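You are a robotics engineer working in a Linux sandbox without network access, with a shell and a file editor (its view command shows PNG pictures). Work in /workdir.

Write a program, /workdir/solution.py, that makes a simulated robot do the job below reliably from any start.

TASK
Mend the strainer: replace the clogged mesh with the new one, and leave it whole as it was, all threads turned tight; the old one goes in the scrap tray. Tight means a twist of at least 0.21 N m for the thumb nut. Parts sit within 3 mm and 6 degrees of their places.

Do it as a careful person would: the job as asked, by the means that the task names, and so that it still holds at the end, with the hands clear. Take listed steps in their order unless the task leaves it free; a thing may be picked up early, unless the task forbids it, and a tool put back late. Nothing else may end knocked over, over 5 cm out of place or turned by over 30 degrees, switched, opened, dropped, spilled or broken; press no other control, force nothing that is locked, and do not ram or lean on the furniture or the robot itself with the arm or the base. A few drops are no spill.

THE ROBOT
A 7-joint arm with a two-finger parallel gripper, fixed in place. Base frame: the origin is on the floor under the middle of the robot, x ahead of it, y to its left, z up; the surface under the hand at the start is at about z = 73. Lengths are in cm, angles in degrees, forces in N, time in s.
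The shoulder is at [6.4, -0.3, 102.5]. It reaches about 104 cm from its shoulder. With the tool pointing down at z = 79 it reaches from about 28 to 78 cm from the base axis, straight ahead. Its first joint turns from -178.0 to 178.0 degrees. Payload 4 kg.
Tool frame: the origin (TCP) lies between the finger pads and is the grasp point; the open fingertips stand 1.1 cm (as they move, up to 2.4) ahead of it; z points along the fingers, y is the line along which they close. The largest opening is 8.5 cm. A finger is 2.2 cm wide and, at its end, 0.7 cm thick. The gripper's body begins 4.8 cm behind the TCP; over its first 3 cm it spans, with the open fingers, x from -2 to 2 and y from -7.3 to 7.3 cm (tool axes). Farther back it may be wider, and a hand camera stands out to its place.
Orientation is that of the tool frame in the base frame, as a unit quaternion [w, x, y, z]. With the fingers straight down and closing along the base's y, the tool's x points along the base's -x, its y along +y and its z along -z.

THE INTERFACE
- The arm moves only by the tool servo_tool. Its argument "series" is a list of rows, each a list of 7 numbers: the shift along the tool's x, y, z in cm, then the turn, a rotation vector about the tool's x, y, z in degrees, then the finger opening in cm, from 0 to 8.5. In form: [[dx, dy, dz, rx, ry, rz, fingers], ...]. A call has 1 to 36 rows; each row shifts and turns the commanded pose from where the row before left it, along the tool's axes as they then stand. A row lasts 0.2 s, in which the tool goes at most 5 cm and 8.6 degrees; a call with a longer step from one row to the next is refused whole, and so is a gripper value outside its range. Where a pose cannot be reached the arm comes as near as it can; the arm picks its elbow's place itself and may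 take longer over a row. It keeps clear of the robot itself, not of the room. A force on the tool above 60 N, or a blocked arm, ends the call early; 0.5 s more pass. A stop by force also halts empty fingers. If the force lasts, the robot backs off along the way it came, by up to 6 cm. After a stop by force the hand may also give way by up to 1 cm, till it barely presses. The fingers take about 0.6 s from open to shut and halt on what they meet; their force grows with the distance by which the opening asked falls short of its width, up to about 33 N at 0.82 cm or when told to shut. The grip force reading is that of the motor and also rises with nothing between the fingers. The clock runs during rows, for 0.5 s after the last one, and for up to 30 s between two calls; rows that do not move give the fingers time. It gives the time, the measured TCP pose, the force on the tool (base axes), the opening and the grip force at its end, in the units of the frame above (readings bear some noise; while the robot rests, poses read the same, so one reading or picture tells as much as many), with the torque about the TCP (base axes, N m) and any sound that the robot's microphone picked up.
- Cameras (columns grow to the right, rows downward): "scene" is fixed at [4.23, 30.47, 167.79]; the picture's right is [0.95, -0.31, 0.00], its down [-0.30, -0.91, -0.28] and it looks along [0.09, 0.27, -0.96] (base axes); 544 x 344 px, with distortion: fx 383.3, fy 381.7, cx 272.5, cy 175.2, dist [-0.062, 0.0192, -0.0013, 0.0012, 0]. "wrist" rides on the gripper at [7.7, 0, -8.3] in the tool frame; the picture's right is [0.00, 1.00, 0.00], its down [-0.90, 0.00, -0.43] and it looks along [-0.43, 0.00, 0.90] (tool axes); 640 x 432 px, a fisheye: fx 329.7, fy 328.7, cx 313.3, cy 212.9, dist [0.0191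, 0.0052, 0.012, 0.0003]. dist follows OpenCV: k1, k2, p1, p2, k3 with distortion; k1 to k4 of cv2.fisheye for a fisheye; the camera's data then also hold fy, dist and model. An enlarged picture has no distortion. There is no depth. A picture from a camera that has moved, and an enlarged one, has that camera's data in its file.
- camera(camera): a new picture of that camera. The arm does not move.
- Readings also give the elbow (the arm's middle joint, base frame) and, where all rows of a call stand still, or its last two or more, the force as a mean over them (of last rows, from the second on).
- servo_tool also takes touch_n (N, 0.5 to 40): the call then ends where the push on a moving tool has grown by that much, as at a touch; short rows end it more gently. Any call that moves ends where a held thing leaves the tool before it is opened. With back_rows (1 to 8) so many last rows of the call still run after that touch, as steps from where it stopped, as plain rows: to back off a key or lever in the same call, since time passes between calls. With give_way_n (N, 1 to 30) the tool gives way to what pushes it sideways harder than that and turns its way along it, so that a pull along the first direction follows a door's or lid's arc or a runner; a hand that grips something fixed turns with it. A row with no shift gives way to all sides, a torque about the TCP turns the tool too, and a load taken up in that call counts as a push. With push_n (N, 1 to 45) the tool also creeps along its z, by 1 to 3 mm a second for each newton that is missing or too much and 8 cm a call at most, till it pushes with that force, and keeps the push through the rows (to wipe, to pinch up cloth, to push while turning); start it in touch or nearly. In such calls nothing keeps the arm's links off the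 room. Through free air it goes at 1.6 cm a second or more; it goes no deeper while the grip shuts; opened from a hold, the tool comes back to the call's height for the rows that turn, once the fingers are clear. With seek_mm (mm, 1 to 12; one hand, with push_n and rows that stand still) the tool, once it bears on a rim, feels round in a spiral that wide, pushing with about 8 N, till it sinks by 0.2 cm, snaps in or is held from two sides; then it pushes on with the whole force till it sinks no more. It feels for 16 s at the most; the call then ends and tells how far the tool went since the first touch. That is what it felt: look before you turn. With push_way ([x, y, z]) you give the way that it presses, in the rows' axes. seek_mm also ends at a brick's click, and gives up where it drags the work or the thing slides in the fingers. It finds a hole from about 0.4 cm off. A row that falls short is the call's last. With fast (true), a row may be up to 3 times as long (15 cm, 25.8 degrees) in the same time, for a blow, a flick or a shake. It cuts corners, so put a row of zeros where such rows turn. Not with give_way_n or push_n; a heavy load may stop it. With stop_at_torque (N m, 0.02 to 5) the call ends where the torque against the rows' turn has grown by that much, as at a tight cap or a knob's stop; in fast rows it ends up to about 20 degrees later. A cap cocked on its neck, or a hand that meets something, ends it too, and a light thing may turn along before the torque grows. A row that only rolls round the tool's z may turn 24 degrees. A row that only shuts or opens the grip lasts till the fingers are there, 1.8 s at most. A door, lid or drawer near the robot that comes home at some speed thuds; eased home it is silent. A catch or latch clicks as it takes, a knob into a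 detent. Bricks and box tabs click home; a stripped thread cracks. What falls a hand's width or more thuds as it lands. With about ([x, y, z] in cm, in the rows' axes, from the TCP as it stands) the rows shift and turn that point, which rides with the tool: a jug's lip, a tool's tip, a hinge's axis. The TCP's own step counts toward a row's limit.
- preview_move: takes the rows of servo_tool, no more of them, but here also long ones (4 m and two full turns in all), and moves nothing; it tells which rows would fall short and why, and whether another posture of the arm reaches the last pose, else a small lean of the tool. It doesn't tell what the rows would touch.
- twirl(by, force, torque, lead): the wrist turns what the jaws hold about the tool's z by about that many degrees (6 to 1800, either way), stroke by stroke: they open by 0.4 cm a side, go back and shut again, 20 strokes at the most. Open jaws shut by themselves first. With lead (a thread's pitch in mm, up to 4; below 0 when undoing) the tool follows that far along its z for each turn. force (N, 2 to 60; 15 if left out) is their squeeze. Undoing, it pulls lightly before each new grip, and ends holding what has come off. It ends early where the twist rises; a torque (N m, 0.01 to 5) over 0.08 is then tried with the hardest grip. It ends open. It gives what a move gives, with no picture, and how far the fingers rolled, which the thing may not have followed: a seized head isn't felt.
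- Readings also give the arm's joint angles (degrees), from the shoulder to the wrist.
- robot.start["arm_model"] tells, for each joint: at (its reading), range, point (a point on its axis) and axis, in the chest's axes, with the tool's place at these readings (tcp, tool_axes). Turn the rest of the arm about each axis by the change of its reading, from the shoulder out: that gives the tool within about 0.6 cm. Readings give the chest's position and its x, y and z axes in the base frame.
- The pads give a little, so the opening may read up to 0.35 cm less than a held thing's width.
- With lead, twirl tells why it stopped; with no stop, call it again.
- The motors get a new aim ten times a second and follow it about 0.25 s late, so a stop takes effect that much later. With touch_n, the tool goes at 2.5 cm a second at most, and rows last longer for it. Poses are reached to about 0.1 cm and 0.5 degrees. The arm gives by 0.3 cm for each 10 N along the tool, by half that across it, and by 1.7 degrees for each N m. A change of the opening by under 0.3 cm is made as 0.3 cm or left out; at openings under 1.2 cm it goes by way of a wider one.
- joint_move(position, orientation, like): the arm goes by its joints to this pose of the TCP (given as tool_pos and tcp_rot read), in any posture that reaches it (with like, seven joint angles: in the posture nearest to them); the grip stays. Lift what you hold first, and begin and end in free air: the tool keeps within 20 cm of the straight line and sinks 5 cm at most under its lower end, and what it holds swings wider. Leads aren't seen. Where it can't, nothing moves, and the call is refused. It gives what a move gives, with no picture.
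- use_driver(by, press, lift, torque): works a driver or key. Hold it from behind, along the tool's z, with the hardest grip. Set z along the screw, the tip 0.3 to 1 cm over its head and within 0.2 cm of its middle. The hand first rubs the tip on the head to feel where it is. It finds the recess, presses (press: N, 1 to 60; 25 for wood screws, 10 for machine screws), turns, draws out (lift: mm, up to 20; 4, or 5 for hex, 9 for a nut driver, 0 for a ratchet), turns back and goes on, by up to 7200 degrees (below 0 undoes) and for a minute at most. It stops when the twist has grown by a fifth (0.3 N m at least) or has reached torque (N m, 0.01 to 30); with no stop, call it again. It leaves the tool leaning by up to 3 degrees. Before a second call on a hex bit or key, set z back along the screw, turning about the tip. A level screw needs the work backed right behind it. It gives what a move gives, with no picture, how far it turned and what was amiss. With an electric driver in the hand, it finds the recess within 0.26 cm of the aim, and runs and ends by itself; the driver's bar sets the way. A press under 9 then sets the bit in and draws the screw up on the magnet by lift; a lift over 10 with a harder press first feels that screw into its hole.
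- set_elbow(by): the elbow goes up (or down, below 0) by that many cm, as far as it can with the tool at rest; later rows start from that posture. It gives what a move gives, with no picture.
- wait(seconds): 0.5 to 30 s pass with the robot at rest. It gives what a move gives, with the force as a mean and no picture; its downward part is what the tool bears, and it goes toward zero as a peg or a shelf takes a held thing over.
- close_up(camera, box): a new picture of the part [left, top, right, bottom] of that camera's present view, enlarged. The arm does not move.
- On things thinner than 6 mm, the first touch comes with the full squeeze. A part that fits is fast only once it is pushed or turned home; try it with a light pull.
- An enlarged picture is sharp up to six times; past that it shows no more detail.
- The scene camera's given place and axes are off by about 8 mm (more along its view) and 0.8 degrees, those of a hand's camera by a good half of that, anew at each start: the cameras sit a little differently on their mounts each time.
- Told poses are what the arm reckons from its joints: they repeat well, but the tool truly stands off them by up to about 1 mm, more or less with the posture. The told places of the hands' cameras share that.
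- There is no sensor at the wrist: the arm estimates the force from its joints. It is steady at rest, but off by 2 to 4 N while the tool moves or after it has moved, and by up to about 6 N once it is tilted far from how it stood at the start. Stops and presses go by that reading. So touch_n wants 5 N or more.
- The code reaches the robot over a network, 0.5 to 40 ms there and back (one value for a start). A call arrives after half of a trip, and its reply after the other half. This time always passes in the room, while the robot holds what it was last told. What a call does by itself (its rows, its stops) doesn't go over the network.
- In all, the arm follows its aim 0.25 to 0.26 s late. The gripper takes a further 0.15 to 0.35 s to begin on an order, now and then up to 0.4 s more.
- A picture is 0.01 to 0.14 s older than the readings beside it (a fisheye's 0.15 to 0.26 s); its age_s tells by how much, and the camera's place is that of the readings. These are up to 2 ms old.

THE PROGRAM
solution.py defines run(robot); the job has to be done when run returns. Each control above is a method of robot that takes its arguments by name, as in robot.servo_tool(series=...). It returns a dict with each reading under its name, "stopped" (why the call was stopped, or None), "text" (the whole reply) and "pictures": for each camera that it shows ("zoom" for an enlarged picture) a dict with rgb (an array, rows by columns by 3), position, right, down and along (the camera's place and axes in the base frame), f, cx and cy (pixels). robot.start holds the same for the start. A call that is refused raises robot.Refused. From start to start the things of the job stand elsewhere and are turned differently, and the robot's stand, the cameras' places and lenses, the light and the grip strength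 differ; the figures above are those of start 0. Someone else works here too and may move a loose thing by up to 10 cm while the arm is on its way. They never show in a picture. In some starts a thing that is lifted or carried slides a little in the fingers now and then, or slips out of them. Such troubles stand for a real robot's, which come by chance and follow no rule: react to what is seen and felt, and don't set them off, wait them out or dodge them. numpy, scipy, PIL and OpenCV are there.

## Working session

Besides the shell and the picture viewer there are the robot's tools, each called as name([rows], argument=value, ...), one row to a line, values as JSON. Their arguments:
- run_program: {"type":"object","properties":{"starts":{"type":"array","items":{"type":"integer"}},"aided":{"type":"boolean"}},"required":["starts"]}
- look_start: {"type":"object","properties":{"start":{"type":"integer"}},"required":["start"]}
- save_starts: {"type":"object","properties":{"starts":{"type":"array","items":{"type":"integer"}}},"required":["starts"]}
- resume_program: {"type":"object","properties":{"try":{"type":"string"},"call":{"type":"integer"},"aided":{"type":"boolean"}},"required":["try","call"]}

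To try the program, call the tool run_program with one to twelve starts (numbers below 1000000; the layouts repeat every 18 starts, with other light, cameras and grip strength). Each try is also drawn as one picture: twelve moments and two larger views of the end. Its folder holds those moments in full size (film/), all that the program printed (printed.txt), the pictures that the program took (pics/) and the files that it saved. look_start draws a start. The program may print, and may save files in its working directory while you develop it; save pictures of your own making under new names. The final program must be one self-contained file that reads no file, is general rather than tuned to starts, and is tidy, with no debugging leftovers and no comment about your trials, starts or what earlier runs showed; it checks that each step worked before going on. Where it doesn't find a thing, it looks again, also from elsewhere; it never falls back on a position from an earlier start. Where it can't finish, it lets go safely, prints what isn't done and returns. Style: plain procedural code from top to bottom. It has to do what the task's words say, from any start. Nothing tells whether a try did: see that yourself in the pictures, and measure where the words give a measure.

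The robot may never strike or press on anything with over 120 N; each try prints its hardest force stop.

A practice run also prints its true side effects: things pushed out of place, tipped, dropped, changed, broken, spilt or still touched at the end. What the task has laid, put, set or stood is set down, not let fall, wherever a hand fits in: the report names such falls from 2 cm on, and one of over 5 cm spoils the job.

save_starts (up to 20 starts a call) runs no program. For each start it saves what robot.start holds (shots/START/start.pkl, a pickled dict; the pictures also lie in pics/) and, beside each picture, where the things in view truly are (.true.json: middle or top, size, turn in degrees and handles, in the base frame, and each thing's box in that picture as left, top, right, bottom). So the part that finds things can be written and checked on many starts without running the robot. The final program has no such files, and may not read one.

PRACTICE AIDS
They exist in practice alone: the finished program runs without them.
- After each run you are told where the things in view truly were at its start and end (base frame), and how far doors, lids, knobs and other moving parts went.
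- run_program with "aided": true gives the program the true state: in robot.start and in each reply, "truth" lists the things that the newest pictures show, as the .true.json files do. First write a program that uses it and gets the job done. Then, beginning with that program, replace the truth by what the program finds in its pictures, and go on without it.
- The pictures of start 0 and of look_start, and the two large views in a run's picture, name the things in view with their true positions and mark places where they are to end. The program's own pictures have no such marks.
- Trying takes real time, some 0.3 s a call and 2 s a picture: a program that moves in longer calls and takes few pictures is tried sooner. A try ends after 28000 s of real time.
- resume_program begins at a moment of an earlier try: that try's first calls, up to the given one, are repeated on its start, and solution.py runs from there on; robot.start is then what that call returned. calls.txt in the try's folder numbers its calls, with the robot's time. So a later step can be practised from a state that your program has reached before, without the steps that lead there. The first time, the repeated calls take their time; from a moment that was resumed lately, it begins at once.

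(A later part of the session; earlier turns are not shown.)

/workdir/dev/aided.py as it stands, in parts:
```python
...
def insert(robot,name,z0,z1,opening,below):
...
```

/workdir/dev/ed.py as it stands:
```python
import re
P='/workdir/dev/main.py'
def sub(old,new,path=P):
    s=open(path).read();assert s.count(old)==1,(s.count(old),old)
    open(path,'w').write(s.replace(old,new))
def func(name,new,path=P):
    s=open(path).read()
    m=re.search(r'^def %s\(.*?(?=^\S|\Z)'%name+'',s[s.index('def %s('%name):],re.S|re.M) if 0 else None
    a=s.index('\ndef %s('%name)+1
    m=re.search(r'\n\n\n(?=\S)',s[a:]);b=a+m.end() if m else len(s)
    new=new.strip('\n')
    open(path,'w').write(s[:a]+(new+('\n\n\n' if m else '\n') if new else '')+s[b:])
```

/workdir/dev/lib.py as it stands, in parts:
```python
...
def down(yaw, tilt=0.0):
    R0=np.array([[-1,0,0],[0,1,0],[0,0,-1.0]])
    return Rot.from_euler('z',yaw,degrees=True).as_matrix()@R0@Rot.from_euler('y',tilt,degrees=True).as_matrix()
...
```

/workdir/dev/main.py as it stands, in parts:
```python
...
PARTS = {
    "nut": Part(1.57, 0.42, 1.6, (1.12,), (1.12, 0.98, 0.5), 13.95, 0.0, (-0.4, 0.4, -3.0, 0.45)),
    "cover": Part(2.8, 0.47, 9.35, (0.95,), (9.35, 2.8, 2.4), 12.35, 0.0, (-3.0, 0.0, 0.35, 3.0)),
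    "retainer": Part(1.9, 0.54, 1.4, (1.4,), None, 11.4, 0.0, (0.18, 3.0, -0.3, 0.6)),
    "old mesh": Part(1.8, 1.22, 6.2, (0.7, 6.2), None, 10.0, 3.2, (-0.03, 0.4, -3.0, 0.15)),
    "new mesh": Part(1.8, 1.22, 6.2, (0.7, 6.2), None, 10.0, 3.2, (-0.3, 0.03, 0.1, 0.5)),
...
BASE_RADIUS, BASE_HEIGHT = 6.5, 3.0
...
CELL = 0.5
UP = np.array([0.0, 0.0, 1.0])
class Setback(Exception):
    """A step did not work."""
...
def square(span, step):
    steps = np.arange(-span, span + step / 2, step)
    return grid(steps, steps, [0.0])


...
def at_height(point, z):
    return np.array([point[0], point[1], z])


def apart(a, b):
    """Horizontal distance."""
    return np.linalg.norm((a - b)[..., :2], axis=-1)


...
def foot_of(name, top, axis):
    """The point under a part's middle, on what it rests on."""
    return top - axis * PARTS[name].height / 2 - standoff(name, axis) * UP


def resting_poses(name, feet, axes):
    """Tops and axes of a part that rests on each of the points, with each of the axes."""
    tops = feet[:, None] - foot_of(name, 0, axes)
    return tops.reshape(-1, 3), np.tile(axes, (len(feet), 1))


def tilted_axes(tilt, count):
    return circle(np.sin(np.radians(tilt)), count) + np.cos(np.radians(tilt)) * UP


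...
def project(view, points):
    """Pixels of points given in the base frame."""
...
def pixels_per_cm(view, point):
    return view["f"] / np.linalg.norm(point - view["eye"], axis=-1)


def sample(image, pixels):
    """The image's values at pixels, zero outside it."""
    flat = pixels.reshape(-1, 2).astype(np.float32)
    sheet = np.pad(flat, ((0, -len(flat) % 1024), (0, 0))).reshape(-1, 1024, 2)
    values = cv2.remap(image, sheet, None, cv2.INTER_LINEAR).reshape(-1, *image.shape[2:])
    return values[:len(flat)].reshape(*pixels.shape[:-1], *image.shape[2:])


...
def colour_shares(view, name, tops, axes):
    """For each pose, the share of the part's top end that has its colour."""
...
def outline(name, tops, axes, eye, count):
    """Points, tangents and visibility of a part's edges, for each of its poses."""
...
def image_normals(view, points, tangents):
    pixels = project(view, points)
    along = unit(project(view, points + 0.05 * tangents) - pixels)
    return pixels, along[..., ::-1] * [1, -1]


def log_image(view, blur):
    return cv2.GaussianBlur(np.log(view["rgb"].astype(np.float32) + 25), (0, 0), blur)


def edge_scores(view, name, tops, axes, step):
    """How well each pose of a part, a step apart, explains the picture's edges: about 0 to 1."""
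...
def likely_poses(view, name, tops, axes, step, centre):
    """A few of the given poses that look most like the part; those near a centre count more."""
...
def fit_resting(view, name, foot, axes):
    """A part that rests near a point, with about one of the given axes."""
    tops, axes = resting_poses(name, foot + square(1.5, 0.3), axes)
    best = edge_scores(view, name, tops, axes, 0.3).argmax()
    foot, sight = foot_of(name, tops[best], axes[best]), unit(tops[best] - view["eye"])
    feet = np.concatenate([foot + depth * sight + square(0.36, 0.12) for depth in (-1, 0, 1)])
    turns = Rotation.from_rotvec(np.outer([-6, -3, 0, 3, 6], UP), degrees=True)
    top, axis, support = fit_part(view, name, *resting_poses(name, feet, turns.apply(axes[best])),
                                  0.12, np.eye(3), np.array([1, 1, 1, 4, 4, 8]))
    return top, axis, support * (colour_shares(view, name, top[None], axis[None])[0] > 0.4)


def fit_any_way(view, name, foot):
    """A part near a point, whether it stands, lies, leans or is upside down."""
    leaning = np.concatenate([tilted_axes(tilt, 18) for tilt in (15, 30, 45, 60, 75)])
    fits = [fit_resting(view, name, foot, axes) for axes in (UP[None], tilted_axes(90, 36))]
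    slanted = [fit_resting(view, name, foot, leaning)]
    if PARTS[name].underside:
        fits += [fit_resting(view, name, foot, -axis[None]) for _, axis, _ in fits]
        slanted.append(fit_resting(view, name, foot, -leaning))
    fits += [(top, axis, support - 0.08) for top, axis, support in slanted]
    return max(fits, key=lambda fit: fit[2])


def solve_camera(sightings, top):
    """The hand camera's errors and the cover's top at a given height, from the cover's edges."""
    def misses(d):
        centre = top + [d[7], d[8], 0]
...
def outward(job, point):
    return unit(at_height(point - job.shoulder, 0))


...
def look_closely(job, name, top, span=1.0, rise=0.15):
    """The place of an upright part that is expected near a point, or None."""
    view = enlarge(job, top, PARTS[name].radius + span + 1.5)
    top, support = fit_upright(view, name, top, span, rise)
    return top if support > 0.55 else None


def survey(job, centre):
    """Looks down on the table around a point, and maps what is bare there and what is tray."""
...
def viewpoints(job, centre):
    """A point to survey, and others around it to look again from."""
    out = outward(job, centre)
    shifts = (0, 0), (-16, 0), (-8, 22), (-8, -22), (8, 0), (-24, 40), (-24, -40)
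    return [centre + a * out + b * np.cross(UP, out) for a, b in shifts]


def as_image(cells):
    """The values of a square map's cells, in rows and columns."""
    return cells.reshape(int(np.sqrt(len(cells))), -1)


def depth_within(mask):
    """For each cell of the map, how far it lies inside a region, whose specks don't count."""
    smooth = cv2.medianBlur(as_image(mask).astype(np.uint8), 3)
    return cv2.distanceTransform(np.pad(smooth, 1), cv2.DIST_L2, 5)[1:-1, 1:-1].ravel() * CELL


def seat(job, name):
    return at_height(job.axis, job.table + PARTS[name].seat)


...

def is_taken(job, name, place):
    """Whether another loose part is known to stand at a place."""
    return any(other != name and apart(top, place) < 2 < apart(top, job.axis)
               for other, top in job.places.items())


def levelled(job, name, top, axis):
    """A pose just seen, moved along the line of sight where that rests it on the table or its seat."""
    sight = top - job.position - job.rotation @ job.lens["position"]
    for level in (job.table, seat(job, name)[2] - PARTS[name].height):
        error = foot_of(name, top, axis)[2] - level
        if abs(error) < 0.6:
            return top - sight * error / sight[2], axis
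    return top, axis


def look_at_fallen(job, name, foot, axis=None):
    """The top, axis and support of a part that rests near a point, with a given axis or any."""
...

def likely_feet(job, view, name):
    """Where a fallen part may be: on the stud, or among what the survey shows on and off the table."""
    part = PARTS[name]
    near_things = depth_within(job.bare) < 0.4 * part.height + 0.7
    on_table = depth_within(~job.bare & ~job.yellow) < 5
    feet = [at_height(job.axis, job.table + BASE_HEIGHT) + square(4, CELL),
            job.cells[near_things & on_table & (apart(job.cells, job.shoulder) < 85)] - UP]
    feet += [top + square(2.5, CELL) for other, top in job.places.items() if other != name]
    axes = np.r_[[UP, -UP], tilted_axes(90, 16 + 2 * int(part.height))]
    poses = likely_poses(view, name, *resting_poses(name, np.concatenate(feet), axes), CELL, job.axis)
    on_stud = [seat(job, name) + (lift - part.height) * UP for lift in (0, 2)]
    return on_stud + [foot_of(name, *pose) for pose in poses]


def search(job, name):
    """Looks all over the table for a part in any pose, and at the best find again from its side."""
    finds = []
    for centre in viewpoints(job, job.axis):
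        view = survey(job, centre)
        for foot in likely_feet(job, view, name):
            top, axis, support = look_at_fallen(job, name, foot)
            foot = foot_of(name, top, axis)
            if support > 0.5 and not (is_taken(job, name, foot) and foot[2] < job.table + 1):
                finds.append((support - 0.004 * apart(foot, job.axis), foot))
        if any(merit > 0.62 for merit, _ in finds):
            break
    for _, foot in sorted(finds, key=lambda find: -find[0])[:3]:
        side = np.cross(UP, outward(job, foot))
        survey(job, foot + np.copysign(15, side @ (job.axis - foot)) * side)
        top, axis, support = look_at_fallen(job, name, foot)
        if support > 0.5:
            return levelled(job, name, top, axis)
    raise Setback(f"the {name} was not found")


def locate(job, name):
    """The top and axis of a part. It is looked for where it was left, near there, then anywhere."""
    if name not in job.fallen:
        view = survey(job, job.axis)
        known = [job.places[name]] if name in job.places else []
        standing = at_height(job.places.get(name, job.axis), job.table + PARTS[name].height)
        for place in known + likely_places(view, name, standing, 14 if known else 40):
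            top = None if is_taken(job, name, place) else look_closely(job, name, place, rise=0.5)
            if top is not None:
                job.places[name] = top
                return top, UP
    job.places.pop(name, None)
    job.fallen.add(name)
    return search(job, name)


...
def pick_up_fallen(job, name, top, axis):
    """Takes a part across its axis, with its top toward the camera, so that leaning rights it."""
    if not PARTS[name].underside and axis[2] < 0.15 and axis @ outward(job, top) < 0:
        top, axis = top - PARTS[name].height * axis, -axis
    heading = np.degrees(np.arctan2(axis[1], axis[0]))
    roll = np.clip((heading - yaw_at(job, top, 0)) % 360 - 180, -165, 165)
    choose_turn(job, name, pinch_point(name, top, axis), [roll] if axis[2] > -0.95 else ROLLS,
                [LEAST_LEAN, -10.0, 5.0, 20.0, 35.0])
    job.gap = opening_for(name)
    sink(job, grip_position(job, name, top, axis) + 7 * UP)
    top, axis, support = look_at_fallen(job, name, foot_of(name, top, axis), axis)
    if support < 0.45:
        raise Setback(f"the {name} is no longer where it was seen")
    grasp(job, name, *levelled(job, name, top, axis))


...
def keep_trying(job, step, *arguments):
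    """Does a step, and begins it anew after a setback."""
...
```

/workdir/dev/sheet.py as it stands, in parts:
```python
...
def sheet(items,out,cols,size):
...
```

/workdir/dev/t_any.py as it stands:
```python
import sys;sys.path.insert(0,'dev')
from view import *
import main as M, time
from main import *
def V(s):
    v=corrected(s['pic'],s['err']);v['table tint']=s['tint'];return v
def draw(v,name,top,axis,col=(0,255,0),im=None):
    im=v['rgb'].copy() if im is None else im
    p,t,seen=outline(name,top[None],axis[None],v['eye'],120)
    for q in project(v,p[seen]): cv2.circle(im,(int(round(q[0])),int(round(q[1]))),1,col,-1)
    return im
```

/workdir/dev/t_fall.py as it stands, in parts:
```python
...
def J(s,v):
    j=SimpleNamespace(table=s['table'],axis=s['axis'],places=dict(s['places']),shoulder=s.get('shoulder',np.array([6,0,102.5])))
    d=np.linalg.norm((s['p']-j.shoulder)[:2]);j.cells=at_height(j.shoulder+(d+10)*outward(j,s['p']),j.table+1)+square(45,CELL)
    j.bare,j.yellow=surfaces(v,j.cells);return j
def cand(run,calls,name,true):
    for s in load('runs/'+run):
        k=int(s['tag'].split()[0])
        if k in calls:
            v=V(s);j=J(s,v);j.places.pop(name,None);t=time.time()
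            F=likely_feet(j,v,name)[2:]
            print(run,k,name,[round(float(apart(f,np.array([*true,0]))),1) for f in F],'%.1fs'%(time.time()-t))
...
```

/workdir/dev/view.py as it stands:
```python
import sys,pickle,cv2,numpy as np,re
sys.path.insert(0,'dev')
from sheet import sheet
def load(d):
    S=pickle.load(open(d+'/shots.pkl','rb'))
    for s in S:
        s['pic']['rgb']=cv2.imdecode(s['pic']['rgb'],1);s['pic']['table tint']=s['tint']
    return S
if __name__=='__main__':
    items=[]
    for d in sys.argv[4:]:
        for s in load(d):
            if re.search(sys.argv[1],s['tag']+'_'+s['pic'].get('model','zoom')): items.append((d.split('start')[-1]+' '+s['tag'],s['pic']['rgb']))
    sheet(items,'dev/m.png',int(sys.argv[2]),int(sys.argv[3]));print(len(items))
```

```bash
cd /workdir; cat > dev/t_fit.py <<'E'
import sys;sys.path.insert(0,'dev')
from t_any import *
np.set_printoptions(precision=2,suppress=True,linewidth=200)
_fr=M.fit_resting;L=[]
def fr(*a):
    o=_fr(*a);L.append('%.0f:%.2f'%(np.degrees(np.arccos(np.clip(o[1][2],-1,1))),o[2]));return o
M.fit_resting=fr
def test(run,calls,name,xy):
    for s in load('runs/'+run):
        k=int(s['tag'].split()[0])
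        if k in calls:
            v=V(s);t=time.time();L.clear()
            top,axis,sup=M.fit_any_way(v,name,np.array([xy[0]+.4,xy[1]-.3,73.0]))
            print(k,name,s['tag'].split()[-1],foot_of(name,top,axis)-[*xy,73],axis,'%.2f'%sup,' '.join(L),'%.1fs'%(time.time()-t))
if __name__=='__main__':
    test('013_start10',(155,158,161,166),'nut',(51.7,-7.0))
    test('013_start10',(180,183,186,191),'nut',(47,-31.5))
    test('013_start10',(205,208,211,215),'nut',(52.2,-7.2))
    test('012_start8',(234,237),'nut',(47.8,-16.8))
    test('014_start10',(159,162,165,170),'retainer',(59.9,-22.3))
    test('014_start10',(183,186,189),'retainer',(50.8,-18.6))
    test('013_start10',(222,225,228),'cover',(58.8,-19.8))
    test('013_start10',(270,273,276),'new mesh',(74.1,-9.7))
    test('013_start10',(284,287,290),'old mesh',(58.3,8.5))
E
python dev/t_fit.py
```

```text
155 nut upright [-0.04 -0.1   0.37] [-0.04  0.01  1.  ] 1.00 3:1.00 89:0.23 9:0.99 177:0.75 92:0.16 171:0.74 1.1s
158 nut upright [0.09 0.05 0.46] [-0.02 -0.02  1.  ] 0.95 2:0.95 90:0.36 16:0.80 178:0.76 94:0.26 162:0.61 1.1s
161 nut upright [-0.1  -0.15  0.26] [-0.01 -0.01  1.  ] 0.99 1:0.99 88:0.30 9:0.63 179:0.78 90:0.27 160:0.43 1.2s
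166 nut upright [ 0.02 -0.07  0.06] [-0.  0.  1.] 0.97 0:0.97 92:0.45 1:0.97 180:0.83 85:0.51 159:0.65 1.2s
180 nut lying [-0.17  0.03  0.27] [0.1  0.99 0.  ] 0.98 1:0.38 90:0.98 13:0.41 177:0.32 90:0.77 169:0.39 1.1s
183 nut lying [ 0.57 -1.14 -1.15] [-0.99 -0.16 -0.03] 0.55 2:0.43 92:0.51 30:0.52 178:0.46 92:0.55 165:0.45 1.0s
186 nut lying [-0.15  0.01  0.12] [ 0.1   0.99 -0.01] 0.95 3:0.29 90:0.95 15:0.25 172:0.33 90:0.71 163:0.40 1.0s
191 nut lying [-0.1  -0.05  0.14] [ 0.1   0.99 -0.01] 0.87 2:0.46 91:0.87 16:0.64 175:0.50 87:0.59 166:0.44 1.0s
205 nut inverted [-0.16 -0.11  0.29] [ 0.03  0.   -1.  ] 0.99 2:0.85 89:0.22 9:0.76 178:0.99 91:0.13 175:0.94 1.0s
208 nut inverted [-0.05 -0.12  0.26] [-0.   -0.02 -1.  ] 0.98 1:0.90 87:0.37 6:0.76 179:0.98 97:0.27 157:0.62 1.0s
211 nut inverted [-0.44 -0.45  1.01] [-0.01 -0.05 -1.  ] 0.86 2:0.77 91:0.38 4:0.74 177:0.86 86:0.28 176:0.84 1.0s
215 nut inverted [-0.09 -0.11  0.03] [-0. -0. -1.] 0.91 0:0.89 91:0.58 9:0.65 180:0.91 86:0.60 159:0.69 1.1s
234 nut start_nut [-0.09  0.06  0.12] [-0.01 -0.   -1.  ] 0.92 1:0.87 91:0.57 29:0.68 179:0.92 93:0.53 152:0.61 1.0s
237 nut start_nut [-0.1   0.07 -0.11] [-0.01  0.   -1.  ] 0.96 0:0.90 93:0.55 38:0.71 179:0.96 87:0.62 150:0.67 1.0s
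159 retainer lying [-0.18  0.4  -0.16] [ 0.49 -0.87 -0.  ] 0.96 1:0.27 90:0.96 63:0.36 0.4s
162 retainer lying [-0.24  0.24 -0.45] [ 0.49 -0.87  0.  ] 0.99 3:0.27 90:0.99 61:0.34 0.4s
165 retainer lying [-0.16  0.45 -0.11] [-0.49  0.87 -0.  ] 0.91 2:0.00 90:0.91 60:0.36 0.4s
170 retainer lying [-0.16  0.52 -0.07] [-0.48  0.88  0.01] 1.00 7:0.40 90:1.00 81:0.84 0.4s
183 retainer inverted [-0.18 -0.16  0.25] [0.03 0.17 0.98] 0.89 1:0.88 89:0.00 10:0.97 0.4s
186 retainer inverted [-0.08 -0.19 -0.19] [0. 0. 1.] 0.93 0:0.93 85:0.36 18:0.66 0.4s
189 retainer inverted [-0.07 -0.07 -0.13] [-0.   -0.01  1.  ] 0.95 0:0.95 91:0.26 10:0.63 0.4s
222 cover upright [-0.   -0.16  0.07] [-0.03  0.01  1.  ] 0.95 2:0.95 91:0.00 11:0.92 179:0.67 91:0.16 166:0.47 1.0s
225 cover upright [-0.07 -0.22  0.01] [0.   0.01 1.  ] 0.94 1:0.94 90:0.27 16:0.66 179:0.72 90:0.00 164:0.59 1.0s
228 cover upright [-0.1  -0.06 -0.06] [-0.01 -0.01  1.  ] 0.97 1:0.97 90:0.22 1:0.96 180:0.00 90:0.00 146:0.38 1.0s
270 new mesh upright [ 0.   -0.18  0.09] [-0.02  0.    1.  ] 0.83 1:0.83 92:0.00 10:0.76 0.4s
273 new mesh upright [-0.03 -0.43 -0.28] [-0.01  0.04  1.  ] 0.81 2:0.81 89:0.47 14:0.50 0.5s
276 new mesh upright [-0.13 -0.08 -0.1 ] [ 0. -0.  1.] 0.76 0:0.76 91:0.37 13:0.37 0.5s
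284 old mesh upright [ 0.04 -0.14  0.37] [-0.02  0.    1.  ] 0.95 1:0.95 88:0.36 9:0.96 0.5s
287 old mesh upright [ 0.03 -0.2   0.38] [-0.  0.  1.] 0.87 0:0.87 91:0.34 30:0.56 0.5s
290 old mesh upright [-0.04 -0.04  0.3 ] [ 0.   -0.01  1.  ] 0.83 0:0.83 90:0.41 9:0.57 0.5s
```

```bash
cd /workdir; cat > dev/t_isl.py <<'E'
import sys;sys.path.insert(0,'dev')
from t_fall import *
it=[]
for run,calls,xy in (('012_start16',(71,87,95),(34.8,13.8)),('013_start10',(179,182,185,207),(47,-31.5)),('012_start4',(86,),(16.5,43.1))):
    for s in load('runs/'+run):
        k=int(s['tag'].split()[0])
        if k in calls:
            v=V(s);j=J(s,v)
            im=as_image(np.arange(len(j.cells)));rgb=sample(v['rgb'],project(v,j.cells))[im]
            m=(depth_within(j.bare)>0)[im];raw=j.bare[im];y=j.yellow[im]
            o=np.zeros_like(rgb);o[raw]=(0,90,0);o[m]=(0,160,0);o[y]=(200,200,0)
            it.append((str(k),cv2.resize(np.hstack([rgb,o]),None,fx=2,fy=2,interpolation=0)))
sheet(it,'dev/m.png',2,724)
E
python dev/t_isl.py
```

```text
(no output)
```

View /workdir/dev/m.png

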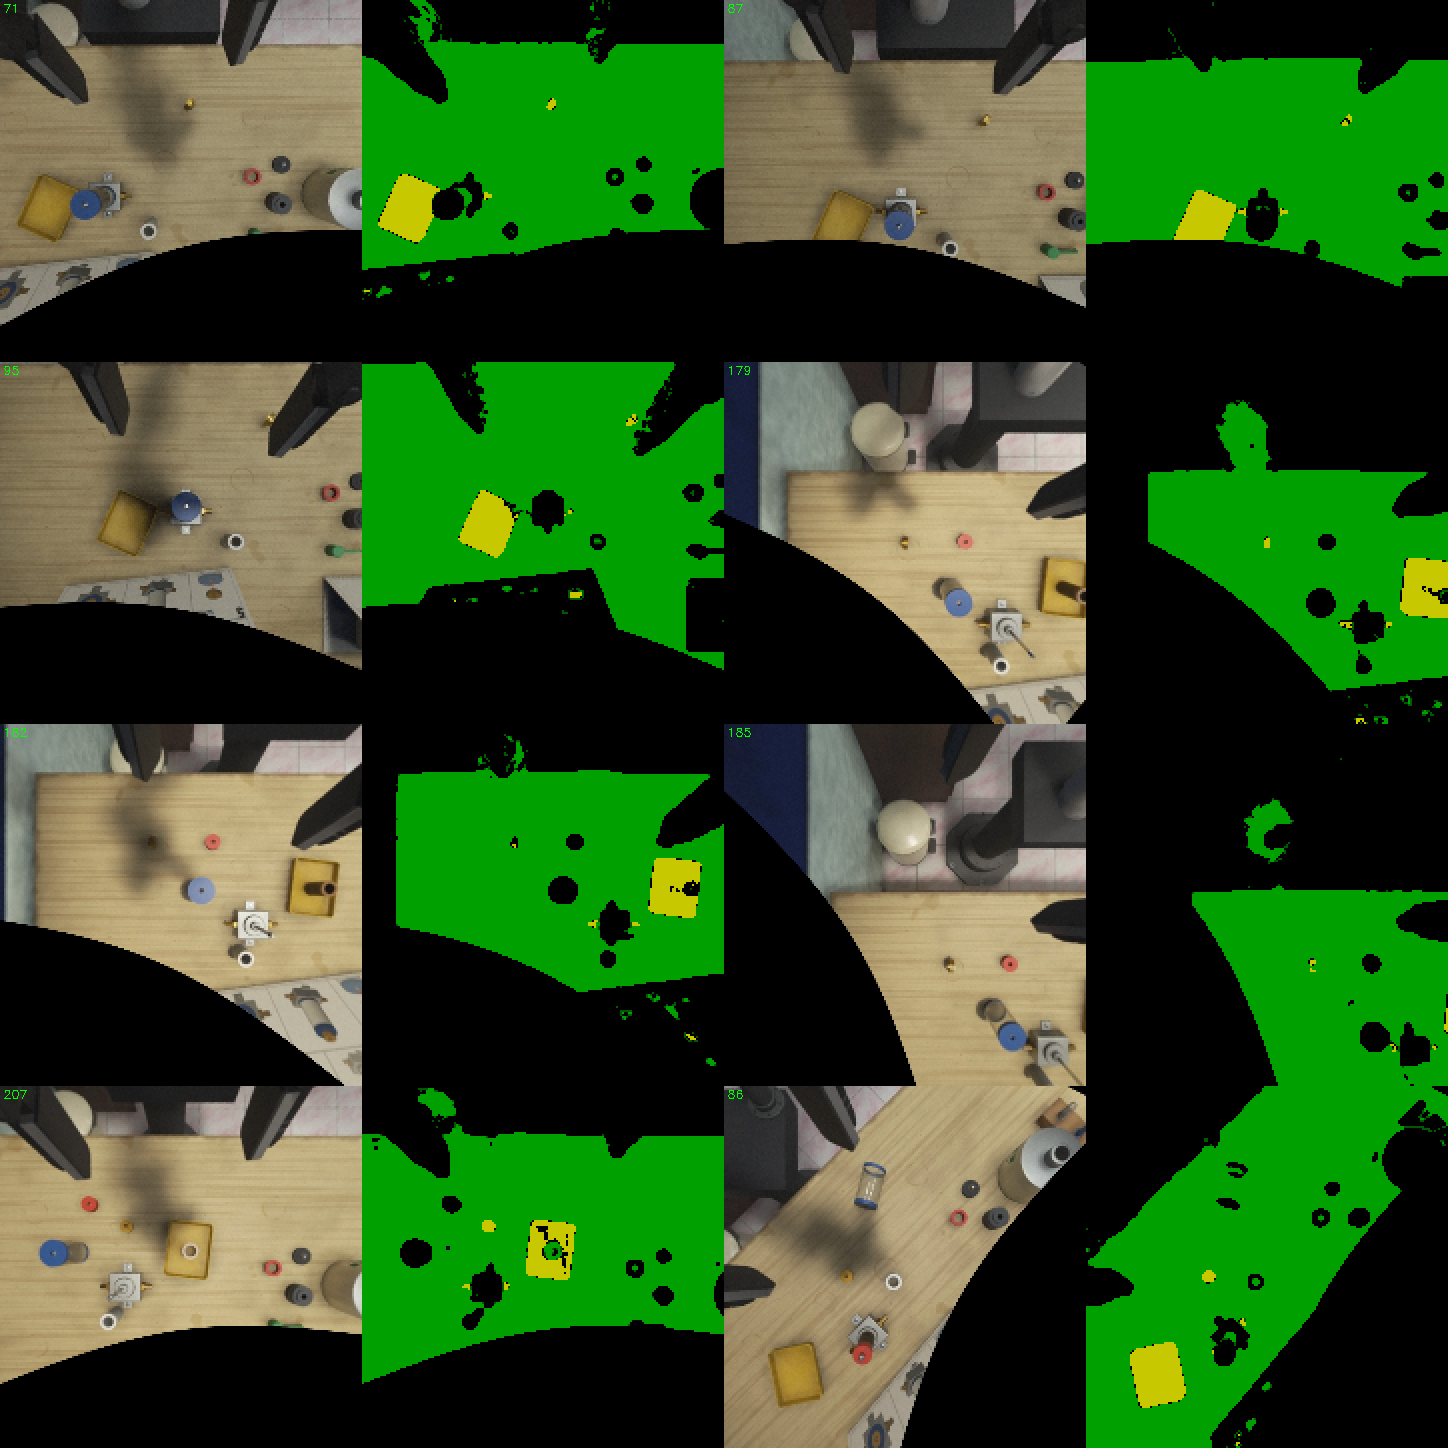

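```bash
cd /workdir; cat > dev/t_fit2.py <<'E'
import sys;sys.path.insert(0,'dev')
from t_any import *
from multiprocessing import Pool
np.set_printoptions(precision=2,suppress=True,linewidth=200)
def coh(v,name,top,axis,soft,blur=1.6):
    image=log_image(v,blur)
    gx,gy=cv2.Sobel(image,-1,1,0)*blur/3.2,cv2.Sobel(image,-1,0,1)*blur/3.2
    total=(gx*gx+gy*gy).sum(2)+soft**2
    field=np.dstack([(gx*gx-gy*gy).sum(2)/total,2*(gx*gy).sum(2)/total])
    p,t,seen=outline(name,top[None],axis[None],v['eye'],120)
    px,n=image_normals(v,p,t);e=sample(field,px);nx,ny=n[...,0],n[...,1]
    m=e[...,0]*(nx*nx-ny*ny)+e[...,1]*2*nx*ny
    return m[seen].mean()
_fr=M.fit_resting;L=[]
def fr(v,name,*a):
    o=_fr(v,name,*a);L.append((np.degrees(np.arccos(np.clip(o[1][2],-1,1))),o[2],edge_scores(v,name,o[0][None],o[1][None],0.06)[0],coh(v,name,o[0],o[1],0.05,0.03*pixels_per_cm(v,o[0]))));return o
M.fit_resting=fr
def one(a):
    s,name,label=a
    v=V(s);L.clear()
    al=v['axes'][:,2];mid=np.array([v['rgb'].shape[1]/2,v['rgb'].shape[0]/2])
    d=v['axes']@np.r_[(mid-[v['cx'],v['cy']])/v['focal'],1];z=s['table']+(PARTS[name].height/2 if label else 1.2)
    c=v['eye']+d*(z-v['eye'][2])/d[2]
    M.fit_any_way(v,name,at_height(c,s['table']))
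    return '%s %s %s %s | '%(s['tag'].split()[0],name,label,c[:2])+' '.join('%.0f:%.2f/%.2f/%.2f'%l for l in L if l[1]>0.5)
if __name__=='__main__':
    jobs=[]
    def add(run,calls,name,label):
        for s in load('runs/'+run):
            if int(s['tag'].split()[0]) in calls and s['pic'].get('model')!='fisheye': jobs.append((s,name,label))
    add('013_start10',(155,158,161,166),'nut','up');add('013_start10',(180,183,186,191),'nut','rim');add('013_start10',(205,208,211,215),'nut','inv');add('012_start8',(234,237),'nut','inv')
    add('014_start10',(159,162,165,170,186),'retainer','t');add('013_start10',(225,),'cover','t');add('013_start10',(270,273,276),'new mesh','t');add('013_start10',(287,290),'old mesh','t')
    add('012_start16',range(64,102),'nut','')
    add('012_start16',range(64,102,3),'old mesh','');add('012_start16',range(64,102,3),'new mesh','')
    with Pool(4) as p:
        for r in p.map(one,jobs): 
            if not r.endswith('| '): print(r)
E
nproc; python dev/t_fit2.py
```

```text
2
155 nut up [52.02 -6.96] | 3:1.00/0.89/0.91 7:1.00/0.90/0.92 177:0.75/0.67/0.71 171:0.74/0.70/0.73
158 nut up [52.03 -7.23] | 2:0.95/0.75/0.88 17:0.79/0.73/0.86 178:0.76/0.58/0.71 162:0.61/0.54/0.71
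161 nut up [52.7 -6.6] | 1:0.99/0.84/0.90 3:0.91/0.85/0.90 179:0.78/0.68/0.72
166 nut up [51.95 -6.94] | 0:0.97/0.77/0.86 2:0.96/0.75/0.86 180:0.82/0.54/0.64 161:0.60/0.45/0.55
180 nut rim [ 47.39 -31.63] | 90:0.75/0.55/0.53 91:0.68/0.38/0.40
183 nut rim [ 46.81 -31.98] | 92:0.52/0.16/0.28 91:0.55/0.20/0.35
186 nut rim [ 48.47 -31.48] | 90:0.94/0.73/0.78 89:0.72/0.46/0.54 137:0.50/0.24/0.28
191 nut rim [ 47.08 -31.17] | 91:0.88/0.72/0.78 32:0.55/0.45/0.50 175:0.51/0.42/0.48 87:0.58/0.44/0.53
205 nut inv [52.59 -7.01] | 3:0.87/0.84/0.87 6:0.79/0.82/0.86 178:0.98/0.88/0.90 175:0.96/0.89/0.92
208 nut inv [52.25 -7.52] | 0:0.89/0.70/0.82 12:0.62/0.58/0.73 179:0.98/0.74/0.87 159:0.67/0.55/0.66
211 nut inv [53.31 -6.55] | 2:0.78/0.73/0.80 5:0.77/0.74/0.82 177:0.87/0.87/0.90 160:0.57/0.65/0.71
215 nut inv [51.51 -7.02] | 0:0.88/0.52/0.67 90:0.56/0.21/0.29 9:0.71/0.44/0.58 180:0.91/0.55/0.70 160:0.76/0.45/0.60
234 nut inv [ 47.88 -16.9 ] | 1:0.86/0.52/0.67 90:0.56/0.28/0.38 29:0.74/0.44/0.58 179:0.92/0.61/0.74 93:0.51/0.13/0.15 167:0.79/0.56/0.69
237 nut inv [ 47.11 -16.41] | 0:0.91/0.58/0.70 91:0.61/0.28/0.33 30:0.69/0.56/0.63 179:0.96/0.66/0.78 87:0.64/0.23/0.28 169:0.69/0.36/0.46
159 retainer t [ 60.2  -22.01] | 90:0.96/0.89/0.94
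162 retainer t [ 59.52 -22.41] | 90:0.99/0.79/0.92
165 retainer t [ 61.23 -21.26] | 90:0.91/0.82/0.93
170 retainer t [ 59.4  -21.36] | 90:1.00/0.98/0.99 81:0.81/0.89/0.89
186 retainer t [ 50.76 -19.02] | 0:0.93/0.72/0.88 14:0.67/0.65/0.78
225 cover t [ 59.21 -20.62] | 1:0.94/0.83/0.93 13:0.52/0.70/0.83 179:0.73/0.58/0.66 164:0.56/0.57/0.64
270 new mesh t [74.65 -9.52] | 1:0.83/0.90/0.97 11:0.74/0.84/0.91
273 new mesh t [ 74.71 -10.13] | 2:0.81/0.80/0.90 15:0.66/0.73/0.87
276 new mesh t [75.22 -9.11] | 0:0.77/0.80/0.89 27:0.59/0.64/0.77
287 old mesh t [58.61  8.11] | 0:0.87/0.81/0.92 18:0.70/0.69/0.82
290 old mesh t [59.32  9.5 ] | 0:0.82/0.70/0.84
67 nut  [52.91 -6.57] | 80:0.59/0.47/0.49
69 nut  [ 57.49 -12.18] | 86:0.53/0.46/0.48 75:0.57/0.34/0.39
72 nut  [54.4   1.67] | 90:0.52/0.06/0.21
75 nut  [57.84 -7.52] | 54:0.52/0.28/0.33 177:0.51/0.29/0.41
76 nut  [34.28 13.94] | 91:0.95/0.75/0.80
83 nut  [65.8   3.42] | 90:0.55/0.27/0.38 45:0.54/0.31/0.39 148:0.57/0.33/0.42
99 nut  [62.4  -6.52] | 90:0.55/0.37/0.37
101 nut  [76.9   0.82] | 43:0.50/0.45/0.53 135:0.51/0.41/0.49
97 new mesh  [56.  -6.6] | 90:0.59/0.47/0.47
```

```bash
cd /workdir; python - <<'E'
import sys;sys.path.insert(0,'dev')
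from ed import *
sub('''    return top, axis, support * (colour_shares(view, name, top[None], axis[None])[0] > 0.4)
''','''    support = (support + edge_scores(view, name, top[None], axis[None], 0.06)[0]) / 2
    return top, axis, support * (colour_shares(view, name, top[None], axis[None])[0] > 0.4)
''')
func('fit_any_way','''
def fit_any_way(view, name, foot):
    """A part near a point, whether it stands, lies, leans or is upside down."""
    def plausibility(fit):
        # Leaning is rare, and an underside shows its edges less clearly than a top.
        _, (_, _, upness), support = fit
        return support - 0.08 * (0.15 < abs(upness) < 0.99) + 0.06 * (upness < -0.9)

    leaning = np.concatenate([tilted_axes(tilt, 18) for tilt in (15, 30, 45, 60, 75)])
    fits = [fit_resting(view, name, foot, axes) for axes in (UP[None], tilted_axes(90, 36), leaning)]
    if PARTS[name].underside:
        fits += [fit_resting(view, name, foot, axes)
                 for axes in (-UP[None], -fits[1][1][None], -leaning)]
    return max(fits, key=plausibility)
''')
sub('''        if abs(error) < 0.6:''','''        if abs(error) < max(0.6, 0.03 * np.linalg.norm(sight)):''')
func('likely_feet','''
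def likely_feet(job, view, name):
    """Where a fallen part may be: on the stud, where its outline shows, or at any small thing."""
    part = PARTS[name]
    near_things = depth_within(job.bare) < 0.4 * part.height + 0.7
    on_table = depth_within(~job.bare & ~job.yellow) < 5
    feet = [at_height(job.axis, job.table + BASE_HEIGHT) + square(4, CELL),
            job.cells[near_things & on_table & (apart(job.cells, job.shoulder) < 85)] - UP]
    feet += [top + square(2.5, CELL) for top in job.places.values()]
    axes = np.r_[[UP, -UP], tilted_axes(90, 16 + 2 * int(part.height))]
    poses = likely_poses(view, name, *resting_poses(name, np.concatenate(feet), axes), CELL, job.axis)
    feet = [foot_of(name, *pose) for pose in poses]

    labels = cv2.connectedComponents(as_image(~job.bare).astype(np.uint8))[1].ravel()
    sizes = np.bincount(labels) * CELL**2
    for label in np.flatnonzero((sizes > 0.8) & (sizes < 20)):
        middle = job.cells[labels == label].mean(0)
        if (colour_shares(view, name, middle[None], UP[None])[0] > 0.3
                and all(apart(middle, foot) > 1 for foot in feet)):
            feet.append(middle - UP)
    feet.sort(key=lambda foot: apart(foot, job.axis))
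    return [seat(job, name) + (lift - part.height) * UP for lift in (0, 2)] + feet[:14]
''')
func('search','''
def search(job, name):
    """Looks all over the table for a part in any pose, and at the best finds again from the side."""
    finds = []
    for centre in viewpoints(job, job.axis):
        view = survey(job, centre)
        for foot in likely_feet(job, view, name):
            if not is_taken(job, name, foot):
                top, axis, support = look_at_fallen(job, name, foot)
                foot = foot_of(name, top, axis)
                if support > 0.55 and not is_taken(job, name, foot):
                    finds.append((support - 0.004 * apart(foot, job.axis), foot))
        if any(merit > 0.65 for merit, _ in finds):
            break
    for _, foot in sorted(finds, key=lambda find: -find[0])[:3]:
        side = np.cross(UP, outward(job, foot))
        for shift in np.copysign(15, side @ (job.axis - foot)) * np.array([1, -1]):
            survey(job, foot + shift * side)
            top, axis, support = look_at_fallen(job, name, foot)
            if support > 0.6:
                return levelled(job, name, top, axis)
    raise Setback(f"the {name} was not found")
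''')
func('is_taken','''
def is_taken(job, name, place):
    """Whether another loose part is known to stand at a place."""
    return any(other != name and apart(top, place) < 2 < apart(top, job.axis)
               for other, top in job.places.items())
''')
sub("    if support < 0.45:\n        raise Setback(f\"the {name} is no longer","    if support < 0.5:\n        raise Setback(f\"the {name} is no longer")
sub('''            top = None if is_taken(job, name, place) else look_closely(job, name, place, rise=0.5)
            if top is not None:
                job.places[name] = top
                return top, UP
''','''            top = None if is_taken(job, name, place) else look_closely(job, name, place, rise=0.5)
            if top is not None:
                job.places[name], _ = levelled(job, name, top, UP)
                return job.places[name], UP
''')
E
python dev/t_fall.py
cat > dev/body_rec.py <<'E'
def body(job):
    job.fallen.add(NAME); job.places.pop(NAME, None)
    keep_trying(job, lay_aside, NAME)
E
(cat dev/body_rec.py; echo "NAME='nut'") > /tmp/b.py; python dev/resume.py 012_start16 59 /tmp/b.py
```

```text
012_start16 63 nut [27.5, 42.2, 31.8, 46.8, 23.7, 9.5, 33.1, 27.1] 2.7s
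012_start16 71 nut [27.8, 26.4, 32.7, 33.3, 0.4, 37.2, 23.8, 27.4, 39.7] 3.0s
012_start16 79 nut [28.1, 37.1, 45.0, 32.4, 1.6, 49.6] 3.2s
012_start16 87 nut [27.6, 29.3, 29.8, 40.4, 32.4, 0.3, 27.1] 2.4s
012_start16 95 nut [36.8, 38.3, 30.9, 47.5, 50.0, 23.8, 32.7, 26.7, 61.9] 2.2s
012_start4 82 cover [35.9, 0.8] 0.9s
012_start4 86 cover [58.2, 59.4, 62.3, 8.4, 0.3] 0.7s
012_start4 91 cover [43.8, 5.7, 2.4, 2.2, 0.3] 1.1s
012_start4 95 cover [8.3, 0.4] 0.6s
012_start4 99 cover [35.7, 47.9, 57.0, 43.8, 58.6] 0.6s
013_start10 179 nut [34.5, 37.3, 39.2, 46.9, 52.7, 39.6, 0.1, 24.5, 30.5] 2.9s
013_start10 182 nut [33.0, 28.1, 36.4, 36.6, 13.6, 45.0, 43.0, 0.2, 14.8, 17.3] 3.0s
013_start10 185 nut [36.2, 37.0, 35.0, 36.0, 43.8, 13.9, 29.6, 1.4, 0.7, 35.2] 2.2s
013_start10 188 nut [31.9, 30.4, 36.3, 36.0, 41.1, 43.2, 0.3, 71.2, 69.0, 23.0] 2.6s
013_start10 204 nut [11.6, 16.1, 11.7, 0.2, 16.2, 19.2, 22.5, 46.7, 44.2, 34.3, 35.8, 36.6] 2.5s
013_start10 207 nut [15.7, 24.1, 17.9, 12.1, 0.2, 21.7, 16.8, 17.7, 20.6, 38.1, 44.4, 34.3, 31.8, 35.6] 2.7s
013_start10 210 nut [18.2, 15.0, 15.7, 0.1, 21.8, 35.3, 44.2] 3.1s
013_start10 213 nut [15.4, 16.1, 23.1, 0.1, 16.4, 18.4, 46.6, 44.3] 2.7s
014_start10 158 retainer [0.5] 0.4s
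014_start10 161 retainer [0.7, 51.3] 0.2s
014_start10 164 retainer [0.6] 0.3s
014_start10 167 retainer [0.3, 51.7] 0.2s
014_start10 210 cover [58.7, 8.3, 64.5, 0.7, 2.0] 1.1s
014_start10 210 old mesh [23.8, 29.7, 21.9, 31.5, 35.2, 0.4, 20.2, 37.8, 22.1, 32.8] 3.5s
built 26 lay_aside nut ['nut', 'cover', 'retainer', 'old mesh']
```

resume_program(try="012_start16", call=59, aided=true)

```text
start 16: the program ran to its end; ended at 749 s after 239 calls; force stops 0; side effects: none; picture: runs/015_start16/film.png
truly, at the start (base frame, cm): new mesh middle [64.4, 4.1, 76.1], turned 119.0 degrees; strainer cover middle [57.1, -7.0, 80.7], turned -90.0 degrees; thumb nut middle [57.1, -7.0, 86.1], turned -90.0 degrees; clogged mesh middle [57.1, -7.0, 79.9], turned -90.0 degrees; scrap top [60.0, -21.3, 73.4], turned -114.0 degrees; neck seal middle [52.6, 29.5, 73.6], turned -90.0 degrees; valve ball middle [49.6, 37.0, 74.3], turned -90.0 degrees; ball rest middle [49.6, 37.0, 73.4], turned 90.0 degrees; screw collar middle [59.1, 35.5, 74.8], turned 90.0 degrees; pump head middle [67.1, 32.7, 74.3], turned -180.0 degrees
truly, at the end (base frame, cm): new mesh middle [64.4, 4.1, 76.1], turned 119.0 degrees; mesh retainer middle [57.1, -7.0, 83.7], turned -90.0 degrees; strainer cover middle [57.1, -7.0, 80.7], turned -90.0 degrees; thumb nut middle [50.6, 7.2, 73.8], turned 129.0 degrees; clogged mesh middle [57.1, -7.0, 79.9], turned -90.0 degrees; scrap top [60.0, -21.3, 73.4], turned -114.0 degrees; neck seal middle [52.6, 29.5, 73.6], turned -90.0 degrees; pump head middle [67.1, 32.7, 74.3], turned -180.0 degrees; screw collar middle [59.1, 35.5, 74.8], turned 90.0 degrees; valve ball middle [49.6, 37.0, 74.3], turned -90.0 degrees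; ball rest middle [49.6, 37.0, 73.4], turned 90.0 degrees; scrap tray middle [60.0, -21.3, 74.1], turned -114.0 degrees; leaflet middle [83.2, -15.4, 86.3], turned -84.0 degrees; dispenser pot middle [57.1, 49.0, 78.4], turned -90.0 degrees
calls 298 heard thud #126; the nut slipped out of the fingers #127; heard thud #151; the nut slipped out of the fingers #152; the nut slipped out of the fingers #178; heard thud #204; the nut slipped out of the fingers #205
```

```bash
cd /workdir; cat > dev/ls.sh <<'E'
#!/bin/sh
# short log: decisions, touches and truth of one part letter (optional)
grep -v "close_up\|camera {}" /workdir/runs/$1/log.txt | awk -v a="$2" -v b="$3" 'BEGIN{p=(a=="")} /^  #/{n=substr($1,2)+0; p=(a==""||(n>=a&&n<=b))} p' | grep "^=\|^!\|^   >\|stopped\|reach\|heard" | grep -v "look_at_fallen.*sup 0.[0-4]\|look_at_fallen.*sup -0" | sed -e 's/ cpu [0-9.]*//' -e 's/stopped in row \([0-9]*\): the force on the tool.*/TOUCH \1/' | cut -c1-200
E
chmod +x dev/ls.sh; dev/ls.sh 015_start16
```

```text
===== lay_aside nut
   > likely_feet nut [[56.1, -3.5, 73.0], [64.1, -17.5, 73.0], [65.6, 5.5, 73.0], [67.6, -19.5, 73.0], [53.6, -23.5, 73.0], [34.6, 14.0, 73.0], [52.6, 29.5, 73.0], [59.2, 36.7, 73.0], [49.6, 36.4, 73.
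   > look_at_fallen nut foot [ 54.88 -24.36  71.93] axis [-0.39 -0.88  0.27] sup 0.52
   > look_at_fallen nut foot [35.7 12.7 74.5] axis [-0.68 -0.73  0.06] sup 0.53
   > likely_feet nut [[54.8, -8.8, 73.0], [57.8, -3.8, 73.0], [53.6, -6.5, 76.0], [60.3, -15.8, 73.0], [66.3, 5.7, 73.0], [34.6, 14.1, 73.0], [49.5, 36.6, 73.0]]
   > look_at_fallen nut foot [54.22 -7.29 72.84] axis [-0.98 -0.02 -0.2 ] sup 0.60
   > look_at_fallen nut foot [57.59 -3.95 71.9 ] axis [0.   1.   0.04] sup 0.57
   > look_at_fallen nut foot [53.7  -7.3  75.01] axis [-1.    0.01 -0.1 ] sup 0.57
   > look_at_fallen nut foot [ 59.17 -15.49  73.84] axis [-0.41 -0.91  0.07] sup 0.57
   > look_at_fallen nut foot [34.82 13.56 73.55] axis [-0.63 -0.77  0.  ] sup 0.78
   > look_at_fallen nut foot [34.94 13.48 73.94] axis [-0.64 -0.77  0.02] sup 0.75
   > choose_turn nut roll -155 lean -10
   > look_at_fallen nut foot [34.77 13.85 73.07] axis [-0.63 -0.77 -0.  ] sup 0.84
   > note_hold hold [0.79 0.   1.18] upright 80
   > free_spot [57.2  10.48 73.01]
   > choose_turn nut roll -30 lean 70
  #99 servo {'touch_n': 6.5, 'n': 36} t 371.8 [56.14, 10.74, 75.07] F [1.5, 0.0, 1.4] tz -0.47 gap 3.16 34.2 q7 -110.7 TOUCH 34
   > turn_and_lay 
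   > likely_feet nut [[65.1, -17.5, 73.0], [65.6, 5.5, 73.0], [67.6, -19.5, 73.0], [57.1, 10.5, 73.0], [52.6, 29.6, 73.0], [31.6, 22.5, 73.0], [59.3, 36.3, 73.0], [49.7, 36.5, 73.0]]
   > look_at_fallen nut foot [56.83 10.44 73.19] axis [-0.   -0.01  1.  ] sup 0.92
   > look_at_fallen nut foot [29.52 25.16 71.12] axis [0.7  0.7  0.12] sup 0.64
   > look_at_fallen nut foot [56.87 10.46 73.21] axis [-0.   -0.01  1.  ] sup 0.92
   > choose_turn nut roll 0 lean 0
   > fit_part nut top [56.96 10.52 74.65] axis [-0.  0.  1.] sup 0.97 col 1.00 err [0.06 0.02 0.05]
   > note_hold hold [-0.06 -0.    0.94] upright -0
   > free_spot [ 44.34 -17.25  73.01]
   > choose_turn nut roll 0 lean -0
  #126 servo {'n': 15} t 419.9 [51.09, -2.29, 90.29] F [0.8, 0.8, 0.5] tz -0.07 gap 0.0 26.1 q7 1.0 stopped in row 7: the held thing left the tool; the commanded pose is now t {'heard': 'thud'}
!!!!! setback the nut slipped out of the fingers
===== lay_aside nut
   > likely_feet nut [[54.6, -8.5, 76.0], [56.1, -3.5, 73.0], [51.1, 5.5, 73.0], [65.6, -18.0, 73.0], [65.6, 5.5, 73.0], [59.3, 36.5, 73.0], [49.6, 36.4, 73.0]]
   > look_at_fallen nut foot [54.48 -8.85 75.19] axis [-0.99 -0.13 -0.03] sup 0.54
   > look_at_fallen nut foot [50.95  5.4  73.63] axis [ 0.   -0.04 -1.  ] sup 0.91
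   > look_at_fallen nut foot [50.87  5.4  73.69] axis [ 0.01 -0.04 -1.  ] sup 0.91
   > choose_turn nut roll 30 lean -20
   > look_at_fallen nut foot [50.97  5.64 73.02] axis [ 0.   -0.01 -1.  ] sup 0.77
   > note_hold hold [ 0.24 -0.    2.89] upright 160
  #151 servo {'n': 17} t 461.8 [51.57, 6.07, 89.07] F [-0.9, 0.1, -1.0] tz -0.11 gap 0.0 27.5 q7 20.6 stopped in row 14: the held thing left the tool; the commanded pose is now  {'heard': 'thud'}
!!!!! setback the nut slipped out of the fingers
===== lay_aside nut
   > likely_feet nut [[56.1, -3.5, 73.0], [49.6, 0.5, 73.0], [65.1, -17.5, 73.0], [65.6, 5.5, 73.0], [52.6, 29.6, 73.0], [25.1, -27.5, 73.0], [59.1, 36.6, 73.0], [49.6, 36.4, 73.0]]
   > look_at_fallen nut foot [49.88 -0.01 73.55] axis [-0.29  0.96 -0.02] sup 0.85
   > look_at_fallen nut foot [ 23.99 -28.16  72.99] axis [-0.45  0.88 -0.13] sup 0.74
   > look_at_fallen nut foot [49.62  0.58 73.05] axis [ 0.29 -0.96 -0.  ] sup 0.79
   > choose_turn nut roll -73 lean 35
   > look_at_fallen nut foot [49.71  0.55 73.02] axis [ 0.29 -0.96 -0.01] sup 0.89
   > note_hold hold [0.66 0.   1.95] upright 125
  #177 servo {'n': 17} t 504.5 [49.42, 1.39, 81.94] F [0.2, -1.0, -0.6] tz -0.28 gap 2.0 1.2 q7 -124.3 stopped in row 7: the held thing left the tool; the commanded pose is now t 
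!!!!! setback the nut slipped out of the fingers
===== lay_aside nut
   > likely_feet nut [[56.1, -3.5, 73.0], [51.1, -3.0, 73.0], [65.6, 5.5, 73.0], [67.6, -19.5, 73.0], [53.6, -23.5, 73.0], [52.6, 29.5, 73.0], [59.2, 36.3, 73.0], [49.6, 36.4, 73.0]]
   > look_at_fallen nut foot [55.01 -4.54 74.15] axis [ 0.69 -0.68  0.25] sup 0.50
   > look_at_fallen nut foot [51.06 -2.9  73.31] axis [-0.04  0.02 -1.  ] sup 0.95
   > look_at_fallen nut foot [ 55.13 -24.5   72.03] axis [-0.39 -0.88  0.29] sup 0.51
   > look_at_fallen nut foot [50.91 -3.14 73.79] axis [-0.   -0.05 -1.  ] sup 0.89
   > choose_turn nut roll 135 lean -20
   > look_at_fallen nut foot [51.11 -2.89 72.99] axis [ 0.   -0.01 -1.  ] sup 0.83
   > note_hold hold [ 0.32 -0.    2.97] upright 161
   > free_spot [56.59 11.64 73.01]
   > choose_turn nut roll -45 lean 70
  #204 servo {'n': 28} t 555.2 [53.05, 3.31, 90.7] F [2.5, 0.0, 1.2] tz -0.34 gap 1.28 2.5 q7 41.1 stopped in row 11: the held thing left the tool; the commanded pose is now  {'heard': 'thud'}
!!!!! setback the nut slipped out of the fingers
===== lay_aside nut
   > likely_feet nut [[54.6, -8.5, 73.0], [65.6, -18.0, 73.0], [65.6, 5.5, 73.0], [67.6, -19.5, 73.0], [47.1, 10.0, 73.0], [59.2, 36.6, 73.0], [49.5, 36.5, 73.0]]
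   > look_at_fallen nut foot [54.21 -8.98 74.12] axis [0.97 0.24 0.06] sup 0.54
   > look_at_fallen nut foot [46.85  9.73 73.46] axis [-0.01 -0.02 -1.  ] sup 0.91
   > look_at_fallen nut foot [46.76  9.73 73.59] axis [-0.01 -0.02 -1.  ] sup 0.91
   > choose_turn nut roll 0 lean -20
   > look_at_fallen nut foot [46.88  9.96 73.02] axis [ 0. -0. -1.] sup 0.74
   > note_hold hold [ 0.27 -0.    2.86] upright 160
   > free_spot [57.32 11.14 73.01]
   > choose_turn nut roll 30 lean 70
  #233 servo {'touch_n': 6.5, 'n': 6} t 614.7 [55.81, 9.86, 75.25] F [-0.9, -0.1, 1.0] tz -0.43 gap 3.08 33.9 q7 72.0 TOUCH 4
   > turn_and_lay 
   > likely_feet nut [[54.6, -8.5, 73.0], [56.1, -3.5, 73.0], [65.6, -18.0, 73.0], [65.6, 5.5, 73.0], [67.6, -19.5, 73.0], [57.6, 11.7, 73.0], [52.5, 29.6, 73.0], [59.2, 36.7, 73.0], [49.5, 36.5, 73.0
   > look_at_fallen nut foot [ 67.01 -20.66  74.49] axis [-0.85  0.38 -0.36] sup 0.50
   > look_at_fallen nut foot [57.22 11.19 73.08] axis [ 0.74  0.68 -0.  ] sup 0.74
   > look_at_fallen nut foot [57.21 11.1  73.21] axis [ 0.73  0.68 -0.01] sup 0.88
   > choose_turn nut roll 30 lean -20
   > look_at_fallen nut foot [57.34 11.21 73.08] axis [ 0.74  0.68 -0.  ] sup 0.80
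   > note_hold hold [ 0.72 -0.    1.23] upright 70
   > free_spot [ 47.91 -31.96  73.01]
   > choose_turn nut roll 45 lean 70
  #263 servo {'touch_n': 6.5, 'n': 36} t 680.1 [46.56, -32.1, 75.01] F [1.0, 0.3, 2.5] tz -0.37 gap 3.08 33.9 q7 120.7 TOUCH 33
   > turn_and_lay 
   > likely_feet nut [[56.1, -3.5, 73.0], [57.3, -1.6, 73.0], [63.1, -17.0, 73.0], [65.6, 5.5, 73.0], [48.1, -31.5, 73.0], [32.1, 23.0, 73.0], [59.3, 36.6, 73.0], [49.6, 36.4, 73.0]]
   > look_at_fallen nut foot [ 48.05 -31.77  73.1 ] axis [0.   0.01 1.  ] sup 0.79
   > look_at_fallen nut foot [29.83 25.32 71.26] axis [-0.69 -0.71 -0.13] sup 0.64
   > look_at_fallen nut foot [ 48.07 -31.71  73.36] axis [-0.01  0.    1.  ] sup 0.74
   > choose_turn nut roll 0 lean 0
   > fit_part nut top [ 47.97 -31.89  74.65] axis [ 0. -0.  1.] sup 0.99 col 1.00 err [0.07 0.01 0.05]
   > note_hold hold [-0.07  0.    1.  ] upright -0
   > free_spot [50.6   7.19 73.01]
   > choose_turn nut roll 0 lean -0
   > fit_part nut top [50.71  7.19 89.37] axis [ 0. -0.  1.] sup 0.95 col 1.00 err [ 0.01 -0.01 -0.03]
   > measure_hold hold [-0.07  0.02  1.07] lean -0.2
   > fit_part nut top [50.52  7.08 78.63] axis [0.01 0.01 1.  ] sup 0.96 col 1.00 err [ 0.02 -0.02 -0.07]
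   > measure_hold hold [-0.12 -0.01  1.06] lean -0.2
  #295 servo {'touch_n': 6.5, 'n': 6} t 746.8 [50.68, 7.21, 75.61] F [-0.4, 1.9, 0.6] tz -0.06 gap 3.2 32.7 q7 -10.4 TOUCH 4
   > fit_part nut top [50.62  7.18 74.64] axis [0. 0. 1.] sup 0.93 col 1.00 err [ 0.02 -0.02  0.04]
```

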